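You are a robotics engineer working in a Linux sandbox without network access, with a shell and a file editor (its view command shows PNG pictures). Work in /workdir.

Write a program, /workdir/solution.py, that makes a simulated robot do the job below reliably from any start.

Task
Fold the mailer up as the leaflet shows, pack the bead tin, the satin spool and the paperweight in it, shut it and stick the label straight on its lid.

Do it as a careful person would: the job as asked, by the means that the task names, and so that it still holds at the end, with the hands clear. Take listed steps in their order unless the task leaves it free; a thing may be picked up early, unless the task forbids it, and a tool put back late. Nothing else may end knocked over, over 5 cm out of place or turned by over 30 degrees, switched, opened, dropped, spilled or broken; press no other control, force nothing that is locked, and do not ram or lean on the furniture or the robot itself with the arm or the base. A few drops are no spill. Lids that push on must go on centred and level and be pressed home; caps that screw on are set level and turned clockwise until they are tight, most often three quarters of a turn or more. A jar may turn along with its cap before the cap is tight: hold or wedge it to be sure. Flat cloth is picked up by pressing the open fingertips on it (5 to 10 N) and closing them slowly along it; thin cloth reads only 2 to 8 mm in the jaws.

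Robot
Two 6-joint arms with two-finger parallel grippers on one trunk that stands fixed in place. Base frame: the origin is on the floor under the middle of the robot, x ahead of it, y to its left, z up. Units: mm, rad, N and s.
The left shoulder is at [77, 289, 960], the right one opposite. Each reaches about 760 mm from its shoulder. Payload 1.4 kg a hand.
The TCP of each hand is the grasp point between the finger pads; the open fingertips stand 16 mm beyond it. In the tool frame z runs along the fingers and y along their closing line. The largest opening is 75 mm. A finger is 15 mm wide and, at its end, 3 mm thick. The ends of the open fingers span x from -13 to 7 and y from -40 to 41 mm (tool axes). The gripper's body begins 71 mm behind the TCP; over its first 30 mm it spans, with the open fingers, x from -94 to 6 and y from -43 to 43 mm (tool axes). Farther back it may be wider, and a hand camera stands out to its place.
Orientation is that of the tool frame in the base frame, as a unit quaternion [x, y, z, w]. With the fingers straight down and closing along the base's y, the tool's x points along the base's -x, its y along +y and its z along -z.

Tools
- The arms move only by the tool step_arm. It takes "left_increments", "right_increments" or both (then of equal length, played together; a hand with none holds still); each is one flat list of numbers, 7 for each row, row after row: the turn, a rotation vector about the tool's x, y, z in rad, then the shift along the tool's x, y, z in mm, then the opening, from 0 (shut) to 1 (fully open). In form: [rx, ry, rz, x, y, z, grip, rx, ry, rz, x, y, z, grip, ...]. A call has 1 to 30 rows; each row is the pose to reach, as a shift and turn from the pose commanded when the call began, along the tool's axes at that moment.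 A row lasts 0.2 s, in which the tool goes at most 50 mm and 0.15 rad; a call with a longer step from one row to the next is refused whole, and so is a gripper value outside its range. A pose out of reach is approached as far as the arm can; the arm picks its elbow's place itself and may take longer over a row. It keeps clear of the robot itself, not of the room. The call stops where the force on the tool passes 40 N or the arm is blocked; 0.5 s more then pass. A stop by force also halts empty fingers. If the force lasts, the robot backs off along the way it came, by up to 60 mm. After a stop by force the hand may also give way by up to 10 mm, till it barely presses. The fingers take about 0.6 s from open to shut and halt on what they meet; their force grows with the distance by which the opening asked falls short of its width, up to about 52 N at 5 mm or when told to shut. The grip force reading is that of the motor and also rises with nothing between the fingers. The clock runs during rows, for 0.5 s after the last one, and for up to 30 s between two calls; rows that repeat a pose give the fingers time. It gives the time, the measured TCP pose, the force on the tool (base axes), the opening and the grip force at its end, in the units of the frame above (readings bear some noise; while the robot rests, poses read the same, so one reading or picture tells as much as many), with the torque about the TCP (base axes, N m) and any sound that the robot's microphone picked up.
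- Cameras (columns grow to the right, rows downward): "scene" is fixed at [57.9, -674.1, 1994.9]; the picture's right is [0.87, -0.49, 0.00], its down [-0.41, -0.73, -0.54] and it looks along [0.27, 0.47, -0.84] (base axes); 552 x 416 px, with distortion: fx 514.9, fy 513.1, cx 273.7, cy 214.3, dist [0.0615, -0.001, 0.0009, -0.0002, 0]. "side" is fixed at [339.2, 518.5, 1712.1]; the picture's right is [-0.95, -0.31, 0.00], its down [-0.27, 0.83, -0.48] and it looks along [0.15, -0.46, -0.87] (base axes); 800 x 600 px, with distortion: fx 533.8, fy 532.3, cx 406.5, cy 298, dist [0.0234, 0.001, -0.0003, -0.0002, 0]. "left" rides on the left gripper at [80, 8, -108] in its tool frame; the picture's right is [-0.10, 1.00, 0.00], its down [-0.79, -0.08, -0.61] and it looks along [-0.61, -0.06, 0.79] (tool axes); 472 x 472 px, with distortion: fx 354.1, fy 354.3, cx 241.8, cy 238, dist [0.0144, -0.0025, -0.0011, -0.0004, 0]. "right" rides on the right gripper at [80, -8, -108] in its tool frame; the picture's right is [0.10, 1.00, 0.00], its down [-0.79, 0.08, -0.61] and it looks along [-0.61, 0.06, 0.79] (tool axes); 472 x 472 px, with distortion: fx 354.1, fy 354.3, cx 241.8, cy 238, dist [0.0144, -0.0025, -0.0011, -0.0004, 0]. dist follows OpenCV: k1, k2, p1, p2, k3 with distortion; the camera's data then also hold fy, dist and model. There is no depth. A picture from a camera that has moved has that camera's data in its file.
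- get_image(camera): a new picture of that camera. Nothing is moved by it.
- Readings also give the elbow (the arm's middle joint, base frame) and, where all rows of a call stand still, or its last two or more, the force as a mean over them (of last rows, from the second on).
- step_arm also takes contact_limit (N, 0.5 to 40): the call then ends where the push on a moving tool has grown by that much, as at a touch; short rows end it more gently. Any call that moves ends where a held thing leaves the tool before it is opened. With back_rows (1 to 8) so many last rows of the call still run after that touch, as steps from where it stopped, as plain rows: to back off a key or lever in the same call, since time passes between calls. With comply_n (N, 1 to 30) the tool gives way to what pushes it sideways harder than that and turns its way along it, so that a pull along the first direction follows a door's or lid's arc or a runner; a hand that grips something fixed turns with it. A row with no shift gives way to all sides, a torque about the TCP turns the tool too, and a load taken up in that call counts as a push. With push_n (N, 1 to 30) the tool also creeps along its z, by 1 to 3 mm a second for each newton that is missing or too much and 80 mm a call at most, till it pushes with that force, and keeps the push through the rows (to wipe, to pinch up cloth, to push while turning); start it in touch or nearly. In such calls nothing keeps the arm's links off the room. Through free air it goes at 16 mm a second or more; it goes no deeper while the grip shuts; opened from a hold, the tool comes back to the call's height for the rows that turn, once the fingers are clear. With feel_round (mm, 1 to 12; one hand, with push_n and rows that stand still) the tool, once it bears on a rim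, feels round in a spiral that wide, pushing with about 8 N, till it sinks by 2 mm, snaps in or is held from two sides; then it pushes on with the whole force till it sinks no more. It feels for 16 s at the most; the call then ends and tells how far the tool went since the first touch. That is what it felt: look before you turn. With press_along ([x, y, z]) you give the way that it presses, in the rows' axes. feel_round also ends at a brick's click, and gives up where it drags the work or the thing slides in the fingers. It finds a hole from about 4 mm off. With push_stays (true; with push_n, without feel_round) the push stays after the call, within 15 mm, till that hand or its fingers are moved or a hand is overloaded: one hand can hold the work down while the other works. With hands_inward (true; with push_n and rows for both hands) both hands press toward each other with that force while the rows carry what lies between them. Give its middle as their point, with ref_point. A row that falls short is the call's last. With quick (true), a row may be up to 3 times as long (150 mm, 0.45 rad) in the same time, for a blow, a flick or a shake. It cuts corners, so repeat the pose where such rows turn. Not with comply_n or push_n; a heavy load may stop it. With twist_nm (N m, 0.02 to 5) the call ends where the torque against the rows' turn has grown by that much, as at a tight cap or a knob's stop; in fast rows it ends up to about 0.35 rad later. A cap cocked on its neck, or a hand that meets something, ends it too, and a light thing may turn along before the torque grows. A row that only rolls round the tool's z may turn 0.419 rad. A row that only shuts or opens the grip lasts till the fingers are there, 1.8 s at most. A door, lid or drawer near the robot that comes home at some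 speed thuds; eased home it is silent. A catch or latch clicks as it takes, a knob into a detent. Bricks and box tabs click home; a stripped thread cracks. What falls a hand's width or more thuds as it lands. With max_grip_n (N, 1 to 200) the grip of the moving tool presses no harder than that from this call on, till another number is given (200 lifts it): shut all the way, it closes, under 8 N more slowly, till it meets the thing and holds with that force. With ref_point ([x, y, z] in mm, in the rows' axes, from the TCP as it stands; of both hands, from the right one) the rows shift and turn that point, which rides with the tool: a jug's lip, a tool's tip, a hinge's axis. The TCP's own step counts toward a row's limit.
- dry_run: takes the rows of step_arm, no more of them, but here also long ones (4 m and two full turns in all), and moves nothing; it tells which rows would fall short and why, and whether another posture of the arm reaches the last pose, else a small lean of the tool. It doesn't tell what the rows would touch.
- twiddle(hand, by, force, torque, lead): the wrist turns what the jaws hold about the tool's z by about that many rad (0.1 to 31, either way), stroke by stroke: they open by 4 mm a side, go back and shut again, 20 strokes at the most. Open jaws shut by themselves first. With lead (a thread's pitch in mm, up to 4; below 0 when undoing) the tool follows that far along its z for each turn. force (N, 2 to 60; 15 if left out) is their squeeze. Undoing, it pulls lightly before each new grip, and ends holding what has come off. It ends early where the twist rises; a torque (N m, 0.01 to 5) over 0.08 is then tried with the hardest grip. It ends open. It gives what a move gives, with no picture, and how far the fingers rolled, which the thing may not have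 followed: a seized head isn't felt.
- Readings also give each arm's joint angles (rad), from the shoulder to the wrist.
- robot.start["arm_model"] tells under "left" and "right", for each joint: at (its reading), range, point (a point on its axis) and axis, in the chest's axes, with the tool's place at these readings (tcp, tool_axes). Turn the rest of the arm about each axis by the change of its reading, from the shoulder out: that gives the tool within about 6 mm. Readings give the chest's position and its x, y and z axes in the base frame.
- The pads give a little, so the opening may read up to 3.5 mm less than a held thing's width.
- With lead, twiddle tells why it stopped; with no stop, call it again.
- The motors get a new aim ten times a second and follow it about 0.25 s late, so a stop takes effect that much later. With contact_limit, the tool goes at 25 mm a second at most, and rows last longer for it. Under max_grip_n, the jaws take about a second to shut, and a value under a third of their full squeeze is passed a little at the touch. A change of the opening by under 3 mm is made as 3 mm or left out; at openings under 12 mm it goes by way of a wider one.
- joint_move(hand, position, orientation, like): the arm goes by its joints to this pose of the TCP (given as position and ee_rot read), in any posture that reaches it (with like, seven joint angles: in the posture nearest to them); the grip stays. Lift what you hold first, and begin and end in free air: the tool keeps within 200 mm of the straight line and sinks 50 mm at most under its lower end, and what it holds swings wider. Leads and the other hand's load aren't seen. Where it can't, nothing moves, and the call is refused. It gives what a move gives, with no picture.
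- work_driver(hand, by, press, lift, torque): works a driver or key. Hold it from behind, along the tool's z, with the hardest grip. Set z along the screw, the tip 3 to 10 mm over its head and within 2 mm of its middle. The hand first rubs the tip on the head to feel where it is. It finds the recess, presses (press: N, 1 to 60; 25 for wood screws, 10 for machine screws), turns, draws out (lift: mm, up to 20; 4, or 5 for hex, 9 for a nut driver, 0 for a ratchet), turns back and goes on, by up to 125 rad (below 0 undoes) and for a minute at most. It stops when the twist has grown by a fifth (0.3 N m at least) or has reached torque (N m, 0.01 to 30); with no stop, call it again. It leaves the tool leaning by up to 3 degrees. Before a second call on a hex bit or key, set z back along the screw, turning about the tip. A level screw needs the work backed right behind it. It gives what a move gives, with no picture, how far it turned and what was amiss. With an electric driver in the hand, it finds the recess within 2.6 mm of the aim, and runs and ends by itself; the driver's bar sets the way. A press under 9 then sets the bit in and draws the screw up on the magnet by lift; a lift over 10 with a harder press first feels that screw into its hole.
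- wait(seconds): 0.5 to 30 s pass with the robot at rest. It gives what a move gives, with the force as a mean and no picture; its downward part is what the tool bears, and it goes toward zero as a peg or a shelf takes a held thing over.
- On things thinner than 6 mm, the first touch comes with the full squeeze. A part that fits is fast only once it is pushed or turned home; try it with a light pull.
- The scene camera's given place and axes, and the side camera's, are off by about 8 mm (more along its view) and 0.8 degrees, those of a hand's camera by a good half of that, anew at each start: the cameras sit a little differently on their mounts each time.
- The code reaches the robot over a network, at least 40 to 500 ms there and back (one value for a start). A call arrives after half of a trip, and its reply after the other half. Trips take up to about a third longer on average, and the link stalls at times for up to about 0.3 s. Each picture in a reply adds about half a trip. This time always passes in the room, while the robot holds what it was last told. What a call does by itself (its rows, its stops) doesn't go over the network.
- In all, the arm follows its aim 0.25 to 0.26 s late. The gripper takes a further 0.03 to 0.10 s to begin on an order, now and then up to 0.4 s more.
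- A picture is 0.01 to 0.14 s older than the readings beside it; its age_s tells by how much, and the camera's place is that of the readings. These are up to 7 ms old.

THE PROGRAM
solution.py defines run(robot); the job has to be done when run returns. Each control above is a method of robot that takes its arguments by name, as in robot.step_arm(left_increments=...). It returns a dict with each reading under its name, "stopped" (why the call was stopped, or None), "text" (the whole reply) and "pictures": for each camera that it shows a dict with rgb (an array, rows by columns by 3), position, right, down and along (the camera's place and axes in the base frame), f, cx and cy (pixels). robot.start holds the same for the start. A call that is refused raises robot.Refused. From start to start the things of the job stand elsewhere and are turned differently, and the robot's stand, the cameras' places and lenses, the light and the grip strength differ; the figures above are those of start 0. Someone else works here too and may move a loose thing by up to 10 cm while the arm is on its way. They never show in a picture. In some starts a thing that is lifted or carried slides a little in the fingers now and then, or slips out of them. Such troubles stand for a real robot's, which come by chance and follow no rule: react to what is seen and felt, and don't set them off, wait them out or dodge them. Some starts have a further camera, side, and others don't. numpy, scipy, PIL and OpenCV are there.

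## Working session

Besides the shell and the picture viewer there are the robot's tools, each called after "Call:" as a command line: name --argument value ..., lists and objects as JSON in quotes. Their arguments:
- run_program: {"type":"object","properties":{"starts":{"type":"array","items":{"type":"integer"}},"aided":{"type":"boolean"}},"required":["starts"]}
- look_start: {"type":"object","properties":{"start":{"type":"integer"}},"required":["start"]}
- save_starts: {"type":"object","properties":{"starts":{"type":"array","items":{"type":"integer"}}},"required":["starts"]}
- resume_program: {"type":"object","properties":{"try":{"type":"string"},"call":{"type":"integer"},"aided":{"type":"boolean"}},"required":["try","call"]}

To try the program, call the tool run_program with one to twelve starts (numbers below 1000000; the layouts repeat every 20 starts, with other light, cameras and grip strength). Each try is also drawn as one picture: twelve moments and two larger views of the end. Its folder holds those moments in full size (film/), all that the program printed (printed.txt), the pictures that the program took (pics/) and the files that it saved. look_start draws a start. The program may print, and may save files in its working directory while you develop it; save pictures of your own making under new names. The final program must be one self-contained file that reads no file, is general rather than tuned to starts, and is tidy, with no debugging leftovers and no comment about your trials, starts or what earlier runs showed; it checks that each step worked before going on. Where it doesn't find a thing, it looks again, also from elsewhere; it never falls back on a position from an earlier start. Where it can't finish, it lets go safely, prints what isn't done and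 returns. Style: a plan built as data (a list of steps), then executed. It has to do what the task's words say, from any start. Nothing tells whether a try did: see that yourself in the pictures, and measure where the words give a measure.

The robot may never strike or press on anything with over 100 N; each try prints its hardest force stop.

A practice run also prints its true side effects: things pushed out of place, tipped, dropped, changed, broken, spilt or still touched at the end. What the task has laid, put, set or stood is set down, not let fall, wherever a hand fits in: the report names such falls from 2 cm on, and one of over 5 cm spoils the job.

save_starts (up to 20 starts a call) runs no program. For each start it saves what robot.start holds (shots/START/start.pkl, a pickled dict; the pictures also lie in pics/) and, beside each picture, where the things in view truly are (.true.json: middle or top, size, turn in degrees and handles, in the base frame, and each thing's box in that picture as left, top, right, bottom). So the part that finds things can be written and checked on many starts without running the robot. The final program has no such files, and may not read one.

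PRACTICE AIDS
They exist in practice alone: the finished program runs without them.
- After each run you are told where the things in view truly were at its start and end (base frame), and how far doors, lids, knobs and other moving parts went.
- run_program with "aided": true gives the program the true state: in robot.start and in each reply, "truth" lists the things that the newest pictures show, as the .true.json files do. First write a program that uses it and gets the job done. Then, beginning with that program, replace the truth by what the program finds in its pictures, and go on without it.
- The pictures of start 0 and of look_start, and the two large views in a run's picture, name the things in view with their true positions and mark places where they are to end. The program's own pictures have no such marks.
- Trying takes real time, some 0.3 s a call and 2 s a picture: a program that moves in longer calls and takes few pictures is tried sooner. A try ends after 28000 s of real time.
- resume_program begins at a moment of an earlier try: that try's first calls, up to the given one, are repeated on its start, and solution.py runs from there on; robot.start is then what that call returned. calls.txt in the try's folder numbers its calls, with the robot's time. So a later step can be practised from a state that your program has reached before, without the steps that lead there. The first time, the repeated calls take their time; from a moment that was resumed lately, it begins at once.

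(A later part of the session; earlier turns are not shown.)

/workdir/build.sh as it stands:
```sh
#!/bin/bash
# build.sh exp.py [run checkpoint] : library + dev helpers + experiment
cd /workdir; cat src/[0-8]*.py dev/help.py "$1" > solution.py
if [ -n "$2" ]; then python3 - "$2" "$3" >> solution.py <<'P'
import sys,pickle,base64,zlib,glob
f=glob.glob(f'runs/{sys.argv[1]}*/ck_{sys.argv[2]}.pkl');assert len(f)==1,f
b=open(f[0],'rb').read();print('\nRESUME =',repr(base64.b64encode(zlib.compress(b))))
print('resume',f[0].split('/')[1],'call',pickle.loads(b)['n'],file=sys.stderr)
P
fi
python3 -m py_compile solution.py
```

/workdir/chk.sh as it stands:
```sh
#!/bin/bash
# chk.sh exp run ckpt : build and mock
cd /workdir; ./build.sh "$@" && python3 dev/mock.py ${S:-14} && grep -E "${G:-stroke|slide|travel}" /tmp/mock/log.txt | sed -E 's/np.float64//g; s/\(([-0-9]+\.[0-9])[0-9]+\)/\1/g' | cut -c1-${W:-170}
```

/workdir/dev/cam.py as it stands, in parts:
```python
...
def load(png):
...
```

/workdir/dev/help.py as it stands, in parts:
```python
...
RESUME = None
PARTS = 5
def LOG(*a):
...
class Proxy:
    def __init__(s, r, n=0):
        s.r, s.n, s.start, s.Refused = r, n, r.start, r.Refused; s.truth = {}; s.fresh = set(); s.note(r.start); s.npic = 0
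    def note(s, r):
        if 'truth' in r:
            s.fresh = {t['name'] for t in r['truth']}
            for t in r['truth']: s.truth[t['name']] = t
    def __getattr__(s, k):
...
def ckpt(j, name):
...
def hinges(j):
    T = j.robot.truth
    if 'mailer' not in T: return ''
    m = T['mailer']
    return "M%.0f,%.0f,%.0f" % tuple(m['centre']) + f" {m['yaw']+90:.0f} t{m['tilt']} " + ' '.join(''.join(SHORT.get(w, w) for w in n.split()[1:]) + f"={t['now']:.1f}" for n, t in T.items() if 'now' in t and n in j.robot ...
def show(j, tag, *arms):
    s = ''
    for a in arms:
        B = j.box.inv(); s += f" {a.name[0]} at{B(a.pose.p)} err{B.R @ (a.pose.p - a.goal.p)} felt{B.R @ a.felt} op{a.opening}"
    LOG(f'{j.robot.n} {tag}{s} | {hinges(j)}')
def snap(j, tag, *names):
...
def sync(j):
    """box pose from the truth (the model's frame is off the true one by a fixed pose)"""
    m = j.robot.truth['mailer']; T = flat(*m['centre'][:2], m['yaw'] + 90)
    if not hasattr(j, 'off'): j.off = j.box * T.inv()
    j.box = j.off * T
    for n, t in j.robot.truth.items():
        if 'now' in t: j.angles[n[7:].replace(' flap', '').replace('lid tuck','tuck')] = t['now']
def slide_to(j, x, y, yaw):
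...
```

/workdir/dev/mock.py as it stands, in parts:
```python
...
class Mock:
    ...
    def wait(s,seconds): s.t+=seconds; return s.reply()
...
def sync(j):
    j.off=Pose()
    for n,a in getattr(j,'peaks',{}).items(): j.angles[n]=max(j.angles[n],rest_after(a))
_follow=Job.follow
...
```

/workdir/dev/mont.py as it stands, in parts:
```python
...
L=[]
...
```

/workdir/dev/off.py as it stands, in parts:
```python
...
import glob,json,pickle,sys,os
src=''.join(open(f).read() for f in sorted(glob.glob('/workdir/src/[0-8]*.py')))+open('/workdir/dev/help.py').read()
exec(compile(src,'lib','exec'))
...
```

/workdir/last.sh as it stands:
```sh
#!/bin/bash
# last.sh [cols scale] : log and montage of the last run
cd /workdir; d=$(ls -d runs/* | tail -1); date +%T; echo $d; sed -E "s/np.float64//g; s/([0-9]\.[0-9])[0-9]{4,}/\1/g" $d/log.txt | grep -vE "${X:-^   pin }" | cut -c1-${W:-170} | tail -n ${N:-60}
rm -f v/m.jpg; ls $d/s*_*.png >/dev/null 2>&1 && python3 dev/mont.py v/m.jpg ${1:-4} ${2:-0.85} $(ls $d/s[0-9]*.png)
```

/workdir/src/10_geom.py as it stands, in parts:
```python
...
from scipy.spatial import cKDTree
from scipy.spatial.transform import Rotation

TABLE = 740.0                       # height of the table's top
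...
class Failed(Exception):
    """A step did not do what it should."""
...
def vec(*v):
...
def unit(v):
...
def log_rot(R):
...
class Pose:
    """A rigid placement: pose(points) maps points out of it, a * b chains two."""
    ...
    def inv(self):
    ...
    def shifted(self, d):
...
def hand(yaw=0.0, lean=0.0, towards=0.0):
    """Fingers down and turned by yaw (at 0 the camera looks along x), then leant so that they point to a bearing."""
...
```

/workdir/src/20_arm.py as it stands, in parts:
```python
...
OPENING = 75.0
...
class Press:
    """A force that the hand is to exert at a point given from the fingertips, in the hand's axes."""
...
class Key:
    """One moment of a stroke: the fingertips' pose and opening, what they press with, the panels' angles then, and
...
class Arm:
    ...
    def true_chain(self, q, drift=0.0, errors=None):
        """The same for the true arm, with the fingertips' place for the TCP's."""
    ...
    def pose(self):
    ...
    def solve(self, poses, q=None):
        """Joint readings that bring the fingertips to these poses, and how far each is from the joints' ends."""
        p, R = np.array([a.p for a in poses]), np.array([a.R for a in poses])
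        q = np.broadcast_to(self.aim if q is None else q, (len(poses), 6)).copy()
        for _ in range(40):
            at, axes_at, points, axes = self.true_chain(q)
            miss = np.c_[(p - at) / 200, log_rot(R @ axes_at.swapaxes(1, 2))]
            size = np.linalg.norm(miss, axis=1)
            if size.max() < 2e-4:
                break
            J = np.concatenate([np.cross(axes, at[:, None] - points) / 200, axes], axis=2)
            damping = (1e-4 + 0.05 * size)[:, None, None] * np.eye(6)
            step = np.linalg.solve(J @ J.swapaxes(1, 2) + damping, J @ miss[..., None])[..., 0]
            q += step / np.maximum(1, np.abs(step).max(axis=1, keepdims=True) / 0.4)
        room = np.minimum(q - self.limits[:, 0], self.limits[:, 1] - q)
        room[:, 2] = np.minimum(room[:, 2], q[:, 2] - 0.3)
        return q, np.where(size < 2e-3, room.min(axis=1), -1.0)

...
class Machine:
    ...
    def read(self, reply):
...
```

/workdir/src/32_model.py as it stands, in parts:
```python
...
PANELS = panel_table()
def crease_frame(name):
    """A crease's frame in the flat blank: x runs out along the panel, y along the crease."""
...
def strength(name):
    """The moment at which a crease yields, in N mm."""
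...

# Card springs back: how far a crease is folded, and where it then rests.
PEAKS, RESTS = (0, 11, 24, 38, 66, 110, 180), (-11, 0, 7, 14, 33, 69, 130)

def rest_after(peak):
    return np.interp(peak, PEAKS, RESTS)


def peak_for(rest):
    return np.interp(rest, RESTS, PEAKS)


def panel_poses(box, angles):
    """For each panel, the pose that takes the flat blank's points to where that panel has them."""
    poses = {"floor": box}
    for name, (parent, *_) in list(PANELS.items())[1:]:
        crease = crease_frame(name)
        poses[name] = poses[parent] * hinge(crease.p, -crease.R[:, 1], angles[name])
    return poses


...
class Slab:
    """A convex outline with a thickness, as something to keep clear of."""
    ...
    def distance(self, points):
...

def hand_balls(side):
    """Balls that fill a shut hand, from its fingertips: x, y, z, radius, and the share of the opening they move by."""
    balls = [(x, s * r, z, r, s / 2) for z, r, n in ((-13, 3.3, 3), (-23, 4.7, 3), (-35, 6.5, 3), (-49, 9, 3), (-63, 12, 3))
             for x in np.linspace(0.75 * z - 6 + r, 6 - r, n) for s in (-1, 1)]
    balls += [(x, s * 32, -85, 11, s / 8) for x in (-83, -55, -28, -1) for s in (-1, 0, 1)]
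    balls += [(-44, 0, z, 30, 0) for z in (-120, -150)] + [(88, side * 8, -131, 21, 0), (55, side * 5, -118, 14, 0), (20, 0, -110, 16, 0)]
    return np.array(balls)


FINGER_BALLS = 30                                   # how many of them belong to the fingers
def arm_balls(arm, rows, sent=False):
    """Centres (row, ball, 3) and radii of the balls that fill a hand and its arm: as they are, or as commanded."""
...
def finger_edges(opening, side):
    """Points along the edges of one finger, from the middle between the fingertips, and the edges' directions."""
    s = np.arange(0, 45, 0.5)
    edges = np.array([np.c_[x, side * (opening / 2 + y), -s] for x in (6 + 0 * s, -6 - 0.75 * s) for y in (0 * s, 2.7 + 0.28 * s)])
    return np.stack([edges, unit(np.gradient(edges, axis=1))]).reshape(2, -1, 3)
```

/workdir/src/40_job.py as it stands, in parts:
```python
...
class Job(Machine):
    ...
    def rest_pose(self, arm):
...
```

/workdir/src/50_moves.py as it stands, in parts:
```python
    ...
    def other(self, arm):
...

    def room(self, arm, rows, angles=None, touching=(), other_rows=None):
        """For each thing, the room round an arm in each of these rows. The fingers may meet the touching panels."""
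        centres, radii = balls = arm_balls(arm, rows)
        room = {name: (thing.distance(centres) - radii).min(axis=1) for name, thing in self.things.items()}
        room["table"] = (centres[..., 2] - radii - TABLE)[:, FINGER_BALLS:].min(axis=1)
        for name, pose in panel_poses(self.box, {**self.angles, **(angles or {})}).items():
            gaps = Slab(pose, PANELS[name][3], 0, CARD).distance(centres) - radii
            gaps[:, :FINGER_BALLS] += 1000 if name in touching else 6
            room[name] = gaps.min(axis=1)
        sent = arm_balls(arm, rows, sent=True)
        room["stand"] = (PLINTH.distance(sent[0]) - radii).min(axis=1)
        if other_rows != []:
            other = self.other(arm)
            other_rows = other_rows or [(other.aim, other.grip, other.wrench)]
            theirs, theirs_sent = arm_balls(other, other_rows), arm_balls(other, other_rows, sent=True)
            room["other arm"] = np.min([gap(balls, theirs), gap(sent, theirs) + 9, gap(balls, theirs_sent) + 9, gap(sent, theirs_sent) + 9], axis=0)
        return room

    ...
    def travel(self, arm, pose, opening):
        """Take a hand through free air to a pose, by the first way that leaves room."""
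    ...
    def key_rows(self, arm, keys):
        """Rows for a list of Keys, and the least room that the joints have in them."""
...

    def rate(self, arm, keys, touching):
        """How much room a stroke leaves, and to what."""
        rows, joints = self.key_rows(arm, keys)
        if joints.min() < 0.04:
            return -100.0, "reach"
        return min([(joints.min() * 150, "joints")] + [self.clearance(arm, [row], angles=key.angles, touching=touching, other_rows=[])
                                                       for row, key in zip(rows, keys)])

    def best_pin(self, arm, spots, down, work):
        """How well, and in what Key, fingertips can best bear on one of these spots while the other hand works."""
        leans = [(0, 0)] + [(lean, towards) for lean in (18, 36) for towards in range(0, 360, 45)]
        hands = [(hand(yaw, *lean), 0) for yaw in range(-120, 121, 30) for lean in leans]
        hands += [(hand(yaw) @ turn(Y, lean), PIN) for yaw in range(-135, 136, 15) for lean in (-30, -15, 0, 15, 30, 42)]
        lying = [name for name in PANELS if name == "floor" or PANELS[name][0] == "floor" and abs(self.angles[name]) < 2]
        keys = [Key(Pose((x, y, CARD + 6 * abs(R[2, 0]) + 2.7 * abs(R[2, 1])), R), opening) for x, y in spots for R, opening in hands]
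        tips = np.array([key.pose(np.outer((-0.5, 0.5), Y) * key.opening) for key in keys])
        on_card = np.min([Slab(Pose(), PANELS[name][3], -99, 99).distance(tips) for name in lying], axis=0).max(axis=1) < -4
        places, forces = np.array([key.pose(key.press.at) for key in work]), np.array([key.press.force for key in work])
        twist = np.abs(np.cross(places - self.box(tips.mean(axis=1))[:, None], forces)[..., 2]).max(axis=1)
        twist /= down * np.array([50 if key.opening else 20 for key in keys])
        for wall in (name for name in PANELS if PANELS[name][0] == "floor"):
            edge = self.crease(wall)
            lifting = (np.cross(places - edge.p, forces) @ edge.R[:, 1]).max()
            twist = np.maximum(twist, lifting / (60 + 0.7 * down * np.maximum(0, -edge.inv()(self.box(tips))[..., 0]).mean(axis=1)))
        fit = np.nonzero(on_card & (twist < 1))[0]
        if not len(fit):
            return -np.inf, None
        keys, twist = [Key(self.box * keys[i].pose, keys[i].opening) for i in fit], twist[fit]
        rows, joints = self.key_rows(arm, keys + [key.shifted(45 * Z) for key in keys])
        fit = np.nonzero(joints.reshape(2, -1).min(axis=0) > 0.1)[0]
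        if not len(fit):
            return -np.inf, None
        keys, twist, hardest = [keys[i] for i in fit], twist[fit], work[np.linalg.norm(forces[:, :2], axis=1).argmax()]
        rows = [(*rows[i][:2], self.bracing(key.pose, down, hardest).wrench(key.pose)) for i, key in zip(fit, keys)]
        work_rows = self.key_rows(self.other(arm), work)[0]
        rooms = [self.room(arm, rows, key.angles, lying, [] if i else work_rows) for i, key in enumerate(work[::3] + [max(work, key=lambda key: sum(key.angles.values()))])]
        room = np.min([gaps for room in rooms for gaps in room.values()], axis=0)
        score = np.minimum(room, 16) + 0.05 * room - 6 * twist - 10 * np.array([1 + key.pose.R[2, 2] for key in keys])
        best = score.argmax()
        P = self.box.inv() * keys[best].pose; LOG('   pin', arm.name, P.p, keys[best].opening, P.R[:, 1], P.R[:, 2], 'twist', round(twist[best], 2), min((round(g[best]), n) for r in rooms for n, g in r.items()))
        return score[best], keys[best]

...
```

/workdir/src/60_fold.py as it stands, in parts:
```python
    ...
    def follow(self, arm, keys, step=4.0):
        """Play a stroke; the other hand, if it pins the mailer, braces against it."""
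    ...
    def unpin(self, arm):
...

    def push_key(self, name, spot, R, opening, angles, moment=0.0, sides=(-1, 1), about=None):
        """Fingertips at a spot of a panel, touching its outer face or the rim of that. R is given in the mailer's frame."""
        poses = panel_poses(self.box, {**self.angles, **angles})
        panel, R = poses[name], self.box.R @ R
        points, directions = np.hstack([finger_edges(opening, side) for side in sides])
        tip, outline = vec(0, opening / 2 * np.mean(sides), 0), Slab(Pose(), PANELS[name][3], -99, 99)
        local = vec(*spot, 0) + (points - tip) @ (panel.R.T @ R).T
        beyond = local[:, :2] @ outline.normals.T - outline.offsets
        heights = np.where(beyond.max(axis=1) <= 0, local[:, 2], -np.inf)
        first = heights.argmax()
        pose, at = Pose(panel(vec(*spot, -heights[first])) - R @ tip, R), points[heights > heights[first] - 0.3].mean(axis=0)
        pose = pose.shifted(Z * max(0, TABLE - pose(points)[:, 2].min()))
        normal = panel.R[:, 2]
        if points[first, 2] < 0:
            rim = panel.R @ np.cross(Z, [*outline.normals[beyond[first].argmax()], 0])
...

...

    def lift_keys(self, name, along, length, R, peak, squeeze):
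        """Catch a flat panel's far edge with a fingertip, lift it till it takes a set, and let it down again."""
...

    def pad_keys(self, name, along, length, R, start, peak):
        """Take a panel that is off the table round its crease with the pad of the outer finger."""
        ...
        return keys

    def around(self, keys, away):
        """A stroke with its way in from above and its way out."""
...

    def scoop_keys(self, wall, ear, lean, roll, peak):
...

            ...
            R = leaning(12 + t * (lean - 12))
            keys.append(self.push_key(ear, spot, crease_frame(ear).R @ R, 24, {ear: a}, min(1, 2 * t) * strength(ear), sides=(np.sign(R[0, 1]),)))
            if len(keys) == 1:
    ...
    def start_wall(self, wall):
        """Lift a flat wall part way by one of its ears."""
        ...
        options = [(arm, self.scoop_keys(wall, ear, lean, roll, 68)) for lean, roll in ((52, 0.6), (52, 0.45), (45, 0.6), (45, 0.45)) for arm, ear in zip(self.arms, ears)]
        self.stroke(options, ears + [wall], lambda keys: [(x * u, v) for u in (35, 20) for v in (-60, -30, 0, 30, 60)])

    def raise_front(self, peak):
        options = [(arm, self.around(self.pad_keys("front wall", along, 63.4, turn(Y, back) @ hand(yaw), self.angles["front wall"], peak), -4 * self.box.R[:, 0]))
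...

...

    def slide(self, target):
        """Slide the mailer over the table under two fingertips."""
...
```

```bash
cd /workdir && python3 - <<'P'
s=open('src/32_model.py').read()
a=s.index('# Card springs back'); b=s.index('def panel_poses')
s=s[:a]+'''def rest_after(peak):
    """Card springs back: where a crease rests after it has been folded this far."""
    return 0.575 * (peak - 10)


def peak_for(rest):
    return 10 + rest / 0.575


'''+s[b:]
s=s.replace("s = np.arange(0, 45, 0.5)","s = np.arange(0, 45, 0.75)")
s=s.replace('''def hand_balls(side):''','''HANDS = np.array([hand(yaw, lean, towards * 360 / count) for yaw in np.arange(-135, 136, 22.5)
                  for lean, count in ((0, 1), (17, 8), (34, 12), (50, 16), (66, 16)) for towards in range(count)])


def hand_balls(side):''')
open('src/32_model.py','w').write(s)

s=open('src/20_arm.py').read()
a=s.index("        for _ in range(40):\n            at, axes_at"); b=s.index("        room = np.minimum(q - self.limits")
s=s[:a]+'''        size, busy = np.full(len(q), np.inf), np.arange(len(q))
        for _ in range(40):
            at, axes_at, points, axes = self.true_chain(q[busy])
            miss = np.c_[(p[busy] - at) / 200, log_rot(R[busy] @ axes_at.swapaxes(1, 2))]
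            before, size[busy] = size[busy], np.linalg.norm(miss, axis=1)
            J = np.concatenate([np.cross(axes, at[:, None] - points) / 200, axes], axis=2)
            damping = (1e-4 + 0.05 * size[busy])[:, None, None] * np.eye(6)
            step = np.linalg.solve(J @ J.swapaxes(1, 2) + damping, J @ miss[..., None])[..., 0]
            q[busy] += step / np.maximum(1, np.abs(step).max(axis=1, keepdims=True) / 0.4)
            busy = busy[(size[busy] > 2e-4) & (size[busy] < 0.97 * before)]
            if not len(busy):
                break
'''+s[b:]
open('src/20_arm.py','w').write(s)

s=open('src/50_moves.py').read()
s=s.replace('''    def room(self, arm, rows, angles=None, touching=(), other_rows=None):
        """For each thing, the room round an arm in each of these rows. The fingers may meet the touching panels."""
        centres, radii = balls = arm_balls(arm, rows)
''','''    def room(self, arm, rows, angles=None, touching=(), other_rows=None, finger=0):
        """For each thing, the room round an arm in each of these rows. The fingers, or one, may meet the touching panels."""
        centres, radii = balls = arm_balls(arm, rows)
        free = hand_balls(arm.side)[:FINGER_BALLS, 4] * finger >= 0
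''')
s=s.replace("gaps[:, :FINGER_BALLS] += 1000 if name in touching else 6","gaps[:, :FINGER_BALLS] += 6 + 1000 * free * (name in touching)")
s=s.replace('''    def rate(self, arm, keys, touching):
        """How much room a stroke leaves, and to what."""''','''    def rate(self, arm, keys, touching):
        """How much room a stroke leaves, and to what."""''')
s=s.replace('''lying = [name for name in PANELS if name == "floor" or PANELS[name][0] == "floor" and abs(self.angles[name]) < 2]''',
'''lying = [name for name, pose in panel_poses(self.box, {**self.angles, **work[len(work) // 2].angles}).items()
                 if pose(np.c_[PANELS[name][3], np.zeros(len(PANELS[name][3]))])[:, 2].max() < TABLE + 4]''')
s=s.replace("for i, key in enumerate(work[::3] + [max(work, key=lambda key: sum(key.angles.values()))])]","for i, key in enumerate(work[::4] + [max(work, key=lambda key: sum(key.angles.values()))])]")
open('src/50_moves.py','w').write(s)

s=open('src/60_fold.py').read()
a=s.index("    def push_key(self"); b=s.index("    def lift_keys(self")
s=s[:a]+'''    def touch_keys(self, name, spot, Rs, opening, finger, angles, moment=0.0, about=None):
        """For each of these turns of the hand, the Key with a fingertip (0: both) at a spot of a panel, where it touches
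        the outer face or its rim, and presses so as to turn the crease named by about."""
        poses = panel_poses(self.box, {**self.angles, **angles})
        panel, crease = poses[name], poses[PANELS[about or name][0]] * crease_frame(about or name)
        points, directions = np.hstack([finger_edges(opening, side) for side in ((finger,) if finger else (-1, 1))])
        tip, outline, each = vec(0, opening / 2 * finger, 0), Slab(Pose(), PANELS[name][3], -99, 99), np.arange(len(Rs))
        local = vec(*spot, 0) + (points - tip) @ Rs.swapaxes(1, 2) @ panel.R
        beyond = local[..., :2] @ outline.normals.T - outline.offsets
        heights = np.where(beyond.max(axis=2) <= 0, local[..., 2], -1000)
        first, near = heights.argmax(axis=1), heights > heights.max(axis=1, keepdims=True) - 0.3
        places, at = panel((*spot, 0)) - np.outer(heights[each, first], panel.R[:, 2]) - Rs @ tip, near @ points / near.sum(axis=1)[:, None]
        places[:, 2] = np.maximum(places[:, 2], TABLE - (Rs[:, 2] @ points.T).min(axis=1))
        rims = np.cross(Z, outline.normals[beyond[each, first].argmax(axis=1)] @ np.eye(2, 3)) @ panel.R.T
        across = unit(np.cross(rims, (Rs @ directions[first, :, None])[..., 0]))
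        normals = np.where(points[first, 2:] < 0, across * np.sign(across @ panel.R[:, 2:]), panel.R[:, 2])
        levers = np.cross(places + (Rs @ at[..., None])[..., 0] - crease.p, crease.R[:, 1])
        slants = np.degrees(np.arccos(np.clip((normals * unit(levers)).sum(axis=1), -1, 1)))
        ways = unit(normals + 0.22 * unit(levers))
        forces = ways * moment / np.maximum((ways * levers).sum(axis=1), 0.4 * np.linalg.norm(levers, axis=1))[:, None]
        return [Key(Pose(p, R), opening, Press(f, a), angles, slant) for p, R, f, a, slant in zip(places, Rs, forces, at, slants)]

    def best_turns(self, arm, stages, touching, finger, other_rows):
        """From Keys for each stage of a stroke, choose one a stage: with room, square to the panel, and turning little."""
        totals, paths, last = None, None, None
        for keys in stages:
            keys = [key for key in keys if key.slant < 58 and key.press.at[2] > -32 and key.pose((0, 0, -85))[2] > TABLE + 25]
            rows, joints = self.key_rows(arm, keys) if keys else ([], np.zeros(0))
            fit = np.nonzero(joints > 0.08)[0]
            if not len(fit):
                return np.inf, None
            keys, rows = [keys[i] for i in fit], [rows[i] for i in fit]
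            room = np.min([120 * joints[fit], *self.room(arm, rows, keys[0].angles, touching, other_rows, finger).values()], axis=0)
            costs = np.maximum(0, 22 - room) ** 2 / 12 + [max(0, key.slant - 15) ** 2 / 90 + (key.press.at[2] / 12) ** 2 for key in keys]
            q = np.array([row[0] for row in rows])
            if paths is None:
                totals, paths = costs, [[key] for key in keys]
            else:
                change = (((q[:, None] - last)[..., 3:] / 0.3) ** 2).sum(axis=2)
                both = totals + change + 0.1 * change ** 2
                totals, paths = costs + both.min(axis=1), [paths[i] + [key] for i, key in zip(both.argmin(axis=1), keys)]
            last = q
        return totals.min() / len(stages), paths[totals.argmin()]

    def push_keys(self, arm, name, spot, about, peak, grip, bends, touching, other_rows):
        """A stroke that folds a crease up to the peak and lets it spring back: (cost, keys). Panels between bend under load."""
        start = self.angles[about]

        def keys_at(Rs, a, load):
            angles = {about: a, **{panel: self.angles[panel] + load * bend for panel, bend in bends.items()}}
            return self.touch_keys(name, spot, Rs, *grip, angles, load * strength(about), about)

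        marks = np.linspace(start, peak, 2 + int((peak - start) / 28))
        cost, path = self.best_turns(arm, [keys_at(self.box.R @ HANDS, a, a > start) for a in marks], touching, grip[1], other_rows)
        if path is None:
            return cost, None
        turns = Slerp(marks, Rotation.from_matrix([key.pose.R for key in path]))
        keys = [keys_at(turns([max(a, start)]).as_matrix(), a, load)[0] for a, load in self.to_and_fro(start, peak)]
        return cost, [keys[0].shifted(-35 * keys[0].pose.R[:, 2]), *keys, keys[-1].shifted(-35 * keys[-1].pose.R[:, 2])]

    def push(self, places, about, peak, pin_spots, grips=((0, 0),), bends=lambda name: {}, also=(), dwell=0, down=14.0):
        """Fold a crease by pushing at one of these (arm, panel, spot), while the other hand pins the mailer."""
        tried = [(*self.push_keys(arm, name, spot, about, peak, grip, bends(name), [name, *also], []), arm, name, spot, grip)
                 for arm, name, spot in places for grip in grips]
        best = (np.inf,)
        for cost, keys, arm, name, spot, grip in sorted(tried, key=lambda t: t[0])[:3]:
            if cost + 2 < best[0]:
                holder = self.other(arm)
                score, pin = self.best_pin(holder, pin_spots, down, keys)
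                if pin and score < 8:
                    cost, keys = self.push_keys(arm, name, spot, about, peak, grip, bends(name), [name, *also], self.key_rows(holder, [pin])[0])
                    score, pin = self.best_pin(holder, pin_spots, down, keys) if keys else (-np.inf, None)
                best = min(best, (cost + max(0, 16 - score) ** 2 / 20, arm, keys, pin, name, grip, score), key=lambda b: b[0])
        LOG('  push', about, round(peak), [round(t[0], 1) for t in tried], best[0], best[4:], best[0] < 99 and (best[1].name, self.rate(best[1], best[2], [best[4], *also]), 'slant', [round(k.slant) for k in best[2][2::3]]))
        if best[0] > 60:
            raise Failed(f"there is no room to fold the {about}")
        self.perform(*best[1:4], down, dwell)

    def stroke(self, options, touching, spots, down=14.0):
        """Of these (arm, keys), play the one that leaves most room, while the other hand pins the mailer at one of the spots."""
        rated = sorted(((*self.rate(arm, keys, touching), i) for i, (arm, keys) in enumerate(options)), key=lambda r: -min(r[0], 16) + 0.01 * r[2])
        best = (-np.inf,)
        for room, what, i in rated[:5]:
            if min(room, 16) > best[0] + 2 and room > -20:
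                arm, keys = options[i]
                score, pin = self.best_pin(self.other(arm), spots, down, keys)
                best = max(best, (min(room, score, 16), i, pin, room, what), key=lambda b: b[0])
        LOG('  stroke', touching, best[:2], best[3:], [(round(r[0]), r[1], r[2]) for r in rated[:6]])
        if best[0] < -8:
            raise Failed(f"there is no room to fold the {touching[0]}")
        self.perform(*options[best[1]], best[2], down)

    def perform(self, arm, keys, pin, down, dwell=0):
        """Pin the mailer, play a stroke with a pause at its peak, and take both hands away."""
        holder, top = self.other(arm), int(np.argmax([sum(key.angles.values()) for key in keys])) + 1
        self.pin(holder, pin, down); show(self,'pin',holder)
        self.travel(arm, keys[0].pose, keys[0].opening)
        for part in np.array_split(np.arange(1, top), min(PARTS, top - 1)):
            self.follow(arm, [keys[i] for i in part]); show(self,str({k[-9:]:round(v) for k,v in (keys[part[-1]].angles or {}).items()}),arm)
        if dwell:
            self.read(self.robot.wait(seconds=dwell))
        self.follow(arm, keys[top:], step=7); show(self,'off')
        self.angles.update({name: a for name, a in keys[-1].angles.items()})
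        self.travel(arm, self.rest_pose(arm), OPENING)
        self.unpin(holder)
        self.travel(holder, self.rest_pose(holder), OPENING)

    def to_and_fro(self, start, peak):
        """Angles up from a little short of where a crease rests and back to short of where it will, with the share of its full load."""
        rest = max(start, rest_after(peak))
        up = np.linspace(max(start - 8, 0), peak, 2 + int((peak - start) / 11))
        back = np.linspace(peak, rest - 8, 3 + int((peak - rest) / 14))[1:]
        return [(a, np.clip((a - start) / (peak_for(start) - start), 0, 1)) for a in up] + [(a, max(0, (a - rest) / (peak - rest))) for a in back]

'''+s[b:]
a=s.index("    def pad_keys(self"); b=s.index("    def around(self")
s=s[:a]+s[b:]
s=s.replace("keys.append(self.push_key(ear, spot, crease_frame(ear).R @ R, 24, {ear: a}, min(1, 2 * t) * strength(ear), sides=(np.sign(R[0, 1]),)))",
"keys += self.touch_keys(ear, spot, (crease.R @ R)[None], 24, np.sign(R[0, 1]), {ear: a}, min(1, 2 * t) * strength(ear))")
s=s.replace("lambda keys: [(x * u, v) for u in (35, 20) for v in (-60, -30, 0, 30, 60)])","[(x * u, v) for u in (35, 20) for v in (-60, -30, 0, 30, 60)])")
a=s.index("    def raise_front(self"); b=s.index("    def slide(self")
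s=s[:a]+'''    def raise_front(self, peak, dwell=0):
        places = [(arm, "front wall", (-108, arm.side * 45)) for arm in self.arms]
        self.push(places, "front wall", peak, [(x, y) for x in (-10, 15, 35) for y in (-150, -115, -50, 0, 50, 115, 150)], ((24, 1), (24, -1)), dwell=dwell)

    def raise_back(self, peak, dwell=0):
        places = [(arm, f"{arm.name} lid wing", (178, arm.side * 113)) for arm in self.arms]
        self.push(places, "back wall", peak, [(x, y) for x in (-35, -10, 15) for y in (-180, -145, -50, 0, 50, 145, 180)],
                  bends=lambda wing: {"lid": 7, wing: 8}, dwell=dwell)

    def fold_ear(self, ear, peak, dwell=0):
        x, y = np.sign(PANELS[ear][1])
        places = [(arm, ear, (x * 92, y * 122)) for arm in self.arms]
        self.push(places, ear, peak, [(u, v) for u in (-15, 15) for v in (-125, -60, -20, 20, 60, 125)], dwell=dwell, down=12)

'''+s[b:]
open('src/60_fold.py','w').write(s)
s=open('src/10_geom.py').read()
s=s.replace("import Rotation\n","import Rotation, Slerp\n")
open('src/10_geom.py','w').write(s)
s=open('dev/help.py').read()
s=s.replace("PARTS = 5","PARTS = 3")
open('dev/help.py','w').write(s)
P
cat > dev/e4.py <<'P'
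def experiment(j):
    L,R=j.arms; j.angles['back wall']=29
    j.raise_back(100); sync(j); ckpt(j,'back1')
    if j.angles['back wall']<40: return
    slide_to(j,420,95,0); ckpt(j,'slid2')
    j.start_wall('front wall'); sync(j); ckpt(j,'fstart')
    if j.angles['front wall']<8: return
    j.raise_back(145,20); snap(j,'b','side'); sync(j); ckpt(j,'back')
    j.raise_front(100); sync(j); ckpt(j,'front1')
    j.raise_front(150,20); snap(j,'f'); sync(j); ckpt(j,'front')
    for ear in ('right front ear','right back ear','left front ear','left back ear'):
        j.fold_ear(ear,152); sync(j); ckpt(j,ear.replace(' ',''))
P
time W=230 G='stroke|slide|travel|push' ./chk.sh dev/e4.py 040 bstart
```

```text
EXC
mock t 8 Traceback (most recent call last):
  File "solution.py", line 1139, in run
  File "solution.py", line 1161, in experiment
  File "solution.py", line 1032, in raise_back
  File "solution.py", line 938, in push
  File "solution.py", line 958, in perform
  File "solution.py", line 755, in travel
Failed: the right hand cannot reach [549. -38. 781.]


  push back wall 100 [(5.0), (3.4)] 3.9212540838282375 ('right lid wing', (0, 0), 12.8) ('right', (-100.0, 'reach'), 'slant', [35, 14, 8, 17, 0])
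  File "solution.py", line 938, in push
  File "solution.py", line 755, in travelresume 040_start14 call 94

real	0m4.421s
user	0m4.843s
sys	0m0.160s
```

```bash
cd /workdir && python3 - <<'P'
s=open('src/60_fold.py').read()
a=s.index("        marks = np.linspace(start, peak"); b=s.index("    def push(self, places")
s=s[:a]+'''        radius = crease_frame(about).inv()((*spot, 0))[0]
        angles = self.to_and_fro(start, peak, max(7, np.degrees(10 / radius)))
        marks = np.linspace(angles[0][0], peak, 3 + int((peak - start) / 28))
        cost, path = self.best_turns(arm, [keys_at(self.box.R @ HANDS, a, a > start) for a in marks], touching, grip[1], other_rows)
        if path is None:
            return cost, None
        turns = Slerp(marks, Rotation.from_matrix([key.pose.R for key in path]))
        keys = [keys_at(turns([a]).as_matrix(), a, load)[0] for a, load in angles]
        return cost + max(0, 8 - self.rate(arm, keys, touching)[0]) ** 2 / 12, keys

'''+s[b:]
s=s.replace("def to_and_fro(self, start, peak):","def to_and_fro(self, start, peak, short=8.0):")
s=s.replace("up = np.linspace(max(start - 8, 0), peak,","up = np.linspace(start - short if start else 0, peak,")
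s=s.replace("back = np.linspace(peak, rest - 8,","back = np.linspace(peak, rest - short,")
s=s.replace("        self.angles.update({name: a for name, a in keys[-1].angles.items()})\n","        self.angles.update({name: max(self.angles[name], rest_after(a)) for name, a in keys[top - 1].angles.items()})\n")
open('src/60_fold.py','w').write(s)
s=open('dev/mock.py').read()
a=s.index("    for n,a in getattr"); b=s.index("m=Mock")
s=s[:a]+s[b:]
open('dev/mock.py','w').write(s)
P
time W=230 G='stroke|slide|travel|push' ./chk.sh dev/e4.py 040 bstart
```

```text
mock t 398 ok
  push back wall 100 [(8.2), (4.1)] 4.551040458245768 ('right lid wing', (0, 0), 12.8) ('right', (26.0, 'table'), 'slant', [29, 8, 6, 25])
  slide left 35.0 [0.  0.  2.2] [1. 0. 0.] [ 0.  0. -1.]
  stroke ['left front ear', 'right front ear', 'front wall'] (4.0, 3) (14.8, 'right outer wall') [(15, 'right outer wall', 3), (15, 'right outer wall', 7), (15, 'left outer wall', 2), (15, 'left outer wall', 6), (8, 'right inner w
  push back wall 145 [(4.1), (1.5)] 2.132120917638665 ('right lid wing', (0, 0), 12.3) ('right', (28.1, 'table'), 'slant', [9, 8, 8, 5, 7])
  push front wall 100 [(1.6), (0.4), (0.5), (3.8)] 1.7446585756565547 ('front wall', (24, -1), 10.8) ('left', (21.6, 'stand'), 'slant', [3, 1, 1, 1])
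  push front wall 150 [(0.3), (0.1), (0.1), (0.8)] 11.504287474046036 ('front wall', (24, -1), 0.9) ('left', (23.1, 'left front ear'), 'slant', [1, 1, 1, 1, 1])
  push right front ear 152 [(0.5), (0.5)] 0.604135472304636 ('right front ear', (0, 0), 14.7) ('right', (20.3, 'front wall'), 'slant', [2, 2, 2, 2, 2, 2, 2])
  push right back ear 152 [(12.6), (1.6)] 2.461515763661782 ('right back ear', (0, 0), 11.8) ('right', (17.6, 'right lid wing'), 'slant', [17, 3, 2, 2, 2, 2, 2])
  push left front ear 152 [(0.5), (4.5)] 0.7337009801728762 ('left front ear', (0, 0), 14.2) ('left', (20.7, 'front wall'), 'slant', [11, 2, 2, 2, 2, 2, 2])
  push left back ear 152 [(1.6), inf] 5.455779722101139 ('left back ear', (0, 0), 7.5) ('left', (18.9, 'left lid wing'), 'slant', [10, 2, 2, 2, 2, 2, 2])resume 040_start14 call 94

real	0m58.567s
user	1m2.899s
sys	0m0.286s
```

```bash
cd /workdir && python3 - <<'P'
s=open('dev/help.py').read()
s=s.replace("for t in r['truth']: s.truth[t['name']] = t","for t in r['truth']: s.truth[t['name']] = dict(t, seen=s.n)")
s=s.replace("s.r, s.n, s.start, s.Refused = r, n, r.start, r.Refused;","s.r, s.n, s.start, s.Refused = r, n, r.start, r.Refused; s.mark = 0;")
s=s.replace("if 'now' in t: j.angles[","if 'now' in t and t['seen'] >= j.robot.mark: j.angles[")
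s=s.replace("def show(j, tag, *arms):\n","def show(j, tag, *arms):\n    if tag == 'off': j.robot.mark = j.robot.n\n")
s=s.replace("""    LOG(f'{j.robot.n} {tag}{s} | {hinges(j)}')""","""    LOG(f'{j.robot.n} {tag}{s} | {hinges(j)}'.replace('[ ', '[').replace('  ', ' '))""")
s=s.replace("""for n, t in T.items() if 'now' in t and n in j.robot.fresh and abs(t['now']) > .5)""","""for n, t in T.items() if 'now' in t and n in j.robot.fresh and changed(n, t['now']))
_was = {}
def changed(n, v):
    if abs(v - _was.get(n, 0)) < .9: return False
    _was[n] = v; return True""")
open('dev/help.py','w').write(s)
P
./build.sh dev/e4.py 040 bstart
```

```text
resume 040_start14 call 94
```

Call:
resume_program --try "040_start14" --call 94 --aided true

```text
start 14: the program ran to its end; ended at 299 s after 28 calls; force stops 0; side effects: none; picture: runs/043_start14/film.png
truly, at the start (base frame, mm): mailer middle [356.0, 108.0, 741.0], turned -88.0 degrees; bead tin middle [399.0, -214.0, 758.0], turned -74.0 degrees; mailer inside top [360.0, 108.0, 743.0], turned -88.0 degrees; satin spool middle [312.0, -230.0, 758.0], turned -74.0 degrees; paperweight middle [482.0, -185.0, 758.0], turned -68.0 degrees; label middle [371.0, 424.0, 815.0], turned -107.0 degrees; mailer left outer wall middle [352.0, 228.0, 741.0], turned to -0.0 degrees (shut 90.0, open 0.0); mailer left wall top middle [350.0, 263.0, 741.0], turned to 0.0 degrees (shut 90.0, open 0.0); mailer left front ear middle [268.0, 213.0, 741.0], turned to -0.0 degrees (shut 90.0, open 0.0); mailer left back ear middle [436.0, 220.0, 741.0], turned to 0.0 degrees (shut 90.0, open 0.0); mailer front wall middle [271.0, 105.0, 741.0], turned to 0.0 degrees (shut 90.0, open 0.0); mailer left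 inner wall middle [349.0, 297.0, 741.0], turned to 0.0 degrees (shut 90.0, open 0.0); mailer back wall middle [442.0, 111.0, 741.0], turned to -0.0 degrees (shut 90.0, open 0.0); mailer left lid wing middle [522.0, 215.0, 741.0], turned to 0.0 degrees (shut 90.0, open 0.0); mailer lid middle [526.0, 115.0, 741.0], turned to -0.0 degrees (shut 90.0, open 0.0); mailer right outer wall middle [361.0, -12.0, 741.0], turned to -0.0 degrees (shut 90.0, open 0.0)
truly, at the end (base frame, mm): mailer middle [410.0, 95.0, 741.0], turned -86.0 degrees; bead tin middle [399.0, -214.0, 758.0], turned -74.0 degrees; mailer inside top [414.0, 96.0, 743.0], turned -86.0 degrees; satin spool middle [312.0, -230.0, 758.0], turned -74.0 degrees; paperweight middle [482.0, -185.0, 758.0], turned -68.0 degrees; label middle [371.0, 424.0, 815.0], turned -107.0 degrees; label feeder middle [408.0, 412.0, 777.0], turned -107.0 degrees; mailer left inner wall middle [398.0, 284.0, 742.0], turned to -0.0 degrees (shut 90.0, open 0.0); mailer left wall top middle [400.0, 250.0, 742.0], turned to 0.2 degrees (shut 90.0, open 0.0); mailer left front ear middle [319.0, 193.0, 757.0], turned to 39.1 degrees (shut 90.0, open 0.0); mailer left outer wall middle [402.0, 215.0, 742.0], turned to 0.0 degrees (shut 90.0, open 0.0); order picking board middle [398.0, -209.0, 744.0], turned -74.0 degrees; mailer left back ear middle [475.0, 207.0, 767.0], turned to 18.3 degrees (shut 90.0, open 0.0); mailer left lid wing middle [546.0, 205.0, 816.0], turned to 0.0 degrees (shut 90.0, open 0.0); mailer front wall middle [325.0, 90.0, 742.0], turned to 0.0 degrees (shut 90.0, open 0.0); mailer right inner wall middle [422.0, -93.0, 742.0], turned to 0.0 degrees (shut 90.0, open 0.0)
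truly, parts that move: mailer left outer wall turns from 90 (shut) to 0 (open) degrees: -0 at the start, -0 to 0.1 on the way, 0 at the end; mailer left wall top turns from 90 (shut) to 0 (open) degrees: 0 at the start, 0 to 0.2 on the way, 0.2 at the end; mailer left front ear turns from 90 (shut) to 0 (open) degrees: -0 at the start, -0 to 51.1 on the way, 39.1 at the end; mailer left back ear turns from 90 (shut) to 0 (open) degrees: 0 at the start, 0 to 42.6 on the way, 18.3 at the end; mailer front wall turns from 90 (shut) to 0 (open) degrees: 0 at the start, 0 to 0.1 on the way, 0 at the end; mailer left inner wall turns from 90 (shut) to 0 (open) degrees: 0 at the start, 0 to 0 on the way, -0 at the end; mailer back wall turns from 90 (shut) to 0 (open) degrees: -0 at the start, -0 to 97.9 on the way, 40.2 at the end; mailer left lid wing turns from 90 (shut) to 0 (open) degrees: 0 at the start, 0 to 0 on the way, 0 at the end
```

```bash
cd /workdir && N=100 X='^   pin |slants|stroke|^[0-9]+ pin' W=150 ./last.sh
```

```text
01:20:28
runs/043_start14
  push back wall 100 [(8.2), (4.1)] 4.5 ('right lid wing', (0, 0), (12.8)) ('right', ((26.0), 'table'), 'slant', [29, 8, 6, 25])
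99 {'back wall': 55, 'lid': 6, ' lid wing': 7} r at[124. -115.3  97.7] err[-2.2 -1.1 -4.9] felt[-1.1 0.2 0.7] op0.0 | M375,96,741 3 t0 bw=55.1 lid=2.8
100 {'back wall': 78, 'lid': 7, ' lid wing': 8} r at[ 75.6 -115.6 118. ] err[0.4 -1.9 -5.2] felt[-1.8 0.3 0.8] op0.0 | M375,96,741 3 t0 bw=77.7 lid=4.
101 {'back wall': 100, 'lid': 7, ' lid wing': 8} r at[ 30.2 -114.3 120.6] err[2.8 -0.6 -1.5] felt[-2.4 -0.2 -0.7] op0.0 | M375,96,742 3 t0 bw=97.9 lid
102 off | M375,96,741 3 t0 bw=44.3 lid=0.9 Rlidwg=1.4
== ckpt back1 call 105 t 239.2
  slide left 35.0 [0.  0.  2.2] [0. 1. 0.] [ 0.  0. -1.]
== ckpt slid2 call 111 t 254.9
116 {'front ear': 27} l at[-77.6 117.6 24.4] err[-3.2 -0.3 -1.5] felt[0.3 -7.3 -1.5] op24.6 | M410,95,741 4 t0 Lfe=25.1
117 {'front ear': 45} l at[-88.4 101.4 35. ] err[1. -1.8 -0. ] felt[-0.3 -0.  2.1] op23.9 | M410,95,741 4 t0 Lfe=44.6
118 {'ront wall': 68, 'front ear': 45} l at[-43.4 64.1 65.4] err[21.4 -15.6 15.6] felt[0.3 -0.5 -0.6] op23.9 | M410,95,741 4 t0 Lfe=51.1
119 off | M410,95,741 4 t0 Lfe=39.1
== ckpt fstart call 122 t 299.1
```

```bash
cd /workdir && python3 - <<'P'
s=open('src/50_moves.py').read()
s=s.replace('''        lying = [name for name, pose in panel_poses(self.box, {**self.angles, **work[len(work) // 2].angles}).items()''','''        peak = max(work, key=lambda key: sum(key.angles.values()))
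        lying = [name for name, pose in panel_poses(self.box, {**self.angles, **peak.angles}).items()''')
s=s.replace("enumerate(work[::4] + [max(work, key=lambda key: sum(key.angles.values()))])]","enumerate(work[::4] + [peak])]")
s=s.replace("        fit = np.nonzero(on_card & (twist < 1))[0]","        fit = np.nonzero(on_card & (twist < 1.15))[0]")
s=s.replace('''        on_card = np.min([Slab(Pose(), PANELS[name][3], -99, 99).distance(tips) for name in lying], axis=0).max(axis=1) < -4''','''        on_card = np.min([Slab(Pose(), PANELS[name][3], -99, 99).distance(tips) for name in lying], axis=0).max(axis=1) < -7''')
open('src/50_moves.py','w').write(s)
s=open('src/60_fold.py').read()
s=s.replace("[(x * u, v) for u in (35, 20) for v in (-60, -30, 0, 30, 60)])","[(x * u, v) for u in (38, 25, 12) for v in (-60, -30, 0, 30, 60)], 16)")
open('src/60_fold.py','w').write(s)
P
cat > dev/e4.py <<'P'
def experiment(j):
    L,R=j.arms; j.angles['back wall']=41
    j.start_wall('front wall'); sync(j); ckpt(j,'fstart')
    if j.angles['front wall']<8: return
    j.raise_back(145,20); snap(j,'b','side'); sync(j); ckpt(j,'back')
    j.raise_front(100); sync(j); ckpt(j,'front1')
    j.raise_front(150,20); snap(j,'f'); sync(j); ckpt(j,'front')
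    for ear in ('right front ear','right back ear','left front ear','left back ear'):
        j.fold_ear(ear,152); sync(j); ckpt(j,ear.replace(' ',''))
    snap(j,'e','side','scene')
P
W=130 G='stroke|slide|travel|push|  pin' ./chk.sh dev/e4.py 043 slid2
```

```text
mock t 340 ok
   pin right [-25.    0.    2.2] 60.0 [0.5 0.9 0. ] [ 0.  0. -1.] twist 0.93 (16, 'front wall')
   pin left [-12.    0.    2.2] 60.0 [-0.3  1.   0. ] [ 0.  0. -1.] twist 1.0 (33, 'other arm')
   pin right [-25.    0.    2.2] 60.0 [0.5 0.9 0. ] [ 0.  0. -1.] twist 0.93 (16, 'front wall')
   pin left [-25.    0.    2.2] 60.0 [-0.3  1.   0. ] [ 0.  0. -1.] twist 0.93 (23, 'front wall')
  stroke ['left front ear', 'right front ear', 'front wall'] (11.6, 3) (14.8, 'right outer wall') [(15, 'left outer wall', 2), (15
   pin left [15.  50.   3.8] 60.0 [-1.  0.  0.] [-0.  -0.3 -1. ] twist 0.39 (-7, 'left back ear')
   pin left [15.  50.   3.8] 60.0 [-1.  0.  0.] [-0.  -0.3 -1. ] twist 0.39 (-7, 'left back ear')
   pin right [ 15.  -50.    3.8] 60.0 [1.  0.3 0. ] [-0.1  0.2 -1. ] twist 0.44 (-10, 'right lid wing')
   pin right [ 15.  -50.    3.8] 60.0 [1.  0.3 0. ] [-0.1  0.2 -1. ] twist 0.44 (-10, 'right lid wing')
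  push back wall 145 [(5.1), (4.3)] 38.49761951783096 ('right lid wing', (0, 0), -10.1) ('right', (28.2, 'joints'), 'slant', [22, 
   pin left [15.  50.   5.2] 60.0 [1.  0.3 0. ] [ 0.1 -0.5 -0.9] twist 0.84 (4, 'front wall')
   pin left [  15.  -115.     4.1] 0 [ 1.  0. -0.] [-0.  -0.3 -1. ] twist 1.1 (12, 'right lid wing')
   pin right [ 15.  -50.    5.2] 60.0 [-1.   0.3  0. ] [ 0.1  0.5 -0.9] twist 0.84 (4, 'front wall')
   pin right [-10.  -50.    3.8] 60.0 [-0.3  1.   0. ] [ 0.2  0.1 -1. ] twist 0.54 (5, 'front wall')
  push front wall 100 [(5.0), (1.1), (1.1), (5.5)] 6.326087763263364 ('front wall', (24, 1), 5.9) ('right', (17.4, 'stand'), 'slan
   travel right -24 other arm
   travel right -6 stand
   pin left [35.  50.   5.2] 60.0 [-0.  1.  0.] [ 0.5 -0.  -0.9] twist 0.7 (3, 'left lid wing')
   pin left [35.  50.   5.2] 60.0 [-0.  1.  0.] [ 0.5 -0.  -0.9] twist 0.7 (3, 'left lid wing')
   pin right [ 35.  -50.    5.2] 60.0 [-0.  1.  0.] [ 0.5 -0.  -0.9] twist 0.7 (3, 'lid')
   pin right [ 35.  -50.    5.2] 60.0 [-0.  1.  0.] [ 0.5 -0.  -0.9] twist 0.7 (3, 'lid')
   pin right [ -10.  -150.     2.2] 60.0 [0.9 0.5 0. ] [ 0.  0. -1.] twist 1.08 (23, 'right lid wing')
  push front wall 150 [(0.7), (0.1), (0.1), (0.8)] 2.1625958842118473 ('front wall', (24, 1), 10.6) ('left', (16.0, 'stand'), 'sla
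   pin right [  15.  -125.     5.8] 0 [ 0.9  0.1 -0.4] [-0.4  0.4 -0.8] twist 0.51 (-7, 'right lid wing')
   pin right [ -15.  -125.     5.8] 0 [ 0.9  0.1 -0.4] [-0.4  0.4 -0.8] twist 0.41 (-2, 'other arm')
   pin left [-15.   20.    3.8] 60.0 [-0.  1.  0.] [ 0.3 -0.  -1. ] twist 0.3 (18, 'right front ear')
  push right front ear 152 [(0.5), (0.5)] 0.6118233721799629 ('right front ear', (0, 0), 14.7) ('right', (20.3, 'front wall'), 'sl
   pin left [-15.   60.    4.1] 0 [-0.  1.  0.] [ 0.3  0.  -1. ] twist 1.12 (20, 'front wall')
  push right back ear 152 [(12.5), (1.6)] 3.515227788343654 ('right back ear', (0, 0), 9.8) ('right', (17.0, 'right lid wing'), 's
   pin right [ 15.  -20.    5.2] 60.0 [-0.3  1.   0. ] [ 0.5  0.1 -0.9] twist 0.38 (11, 'other arm')
   pin right [-15.  -20.    3.8] 60.0 [-0.  1.  0.] [ 0.3 -0.  -1. ] twist 0.35 (18, 'left front ear')
  push left front ear 152 [(0.5), (4.4)] 0.6761343915897765 ('left front ear', (0, 0), 14.4) ('left', (20.7, 'front wall'), 'slant
   pin right [-15.  -20.    3.8] 60.0 [-0.  1.  0.] [ 0.3 -0.  -1. ] twist 0.26 (21, 'lid')
  push left back ear 152 [(1.9), inf] 1.9814458542496078 ('left back ear', (0, 0), 15.1) ('left', (15.8, 'left inner wall'), 'slanresume 043_start14 call 111
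```

```bash
cd /workdir && python3 - <<'P'
s=open('src/50_moves.py').read()
s=s.replace("- 6 * twist - 10 * np.array([1 + key.pose.R[2, 2] for key in keys])","- 6 * twist - [10 * (1 + key.pose.R[2, 2]) + 0.08 * max(0, arm.side * (self.box.p[1] - key.pose.p[1])) for key in keys]")
open('src/50_moves.py','w').write(s)
s=open('src/60_fold.py').read()
s=s.replace("(-108, arm.side * 45)","(-108, arm.side * 30)")
s=s.replace("for y in (-150, -115, -50, 0, 50, 115, 150)]","for y in (-115, -50, -15, 15, 50, 115)]")
open('src/60_fold.py','w').write(s)
P
sed -i "s/    j.raise_back(145,20);/    j.raise_back(118); sync(j); ckpt(j,'back2')\n    j.raise_back(148,20);/" dev/e4.py
W=130 G='stroke|slide|travel|push' ./chk.sh dev/e4.py 043 slid2
```

```text
mock t 372 ok
  stroke ['left front ear', 'right front ear', 'front wall'] (11.5, 3) (14.8, 'right outer wall') [(15, 'left outer wall', 2), (15
  push back wall 118 [(6.0), (5.0)] 17.081439190043817 ('right lid wing', (0, 0), 0.4) ('right', (28.2, 'joints'), 'slant', [22, 1
  push back wall 148 [(2.2), (1.0)] 1.1801211784649386 ('right lid wing', (0, 0), 14.2) ('right', (23.8, 'right inner wall'), 'sla
  push front wall 100 [(4.7), (1.1), (1.1), (5.5)] 9.589384719838227 ('front wall', (24, 1), 3.1) ('right', (17.3, 'stand'), 'slan
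  push front wall 150 [(0.5), (0.1), (0.1), (0.8)] 17.273581622806443 ('front wall', (24, 1), -2.4) ('right', (30.9, 'right front 
  push right front ear 152 [(0.5), (0.5)] 0.6118650052877549 ('right front ear', (0, 0), 14.7) ('right', (20.3, 'front wall'), 'sl
  push right back ear 152 [(11.1), (1.7)] 3.8786647849956375 ('right back ear', (0, 0), 9.7) ('right', (15.2, 'right lid wing'), '
  push left front ear 152 [(0.5), (4.4)] 0.6761870846090582 ('left front ear', (0, 0), 14.4) ('left', (20.7, 'front wall'), 'slant
  push left back ear 152 [(2.0), inf] 2.198742476829651 ('left back ear', (0, 0), 14.9) ('left', (14.8, 'left lid wing'), 'slant',resume 043_start14 call 111
```

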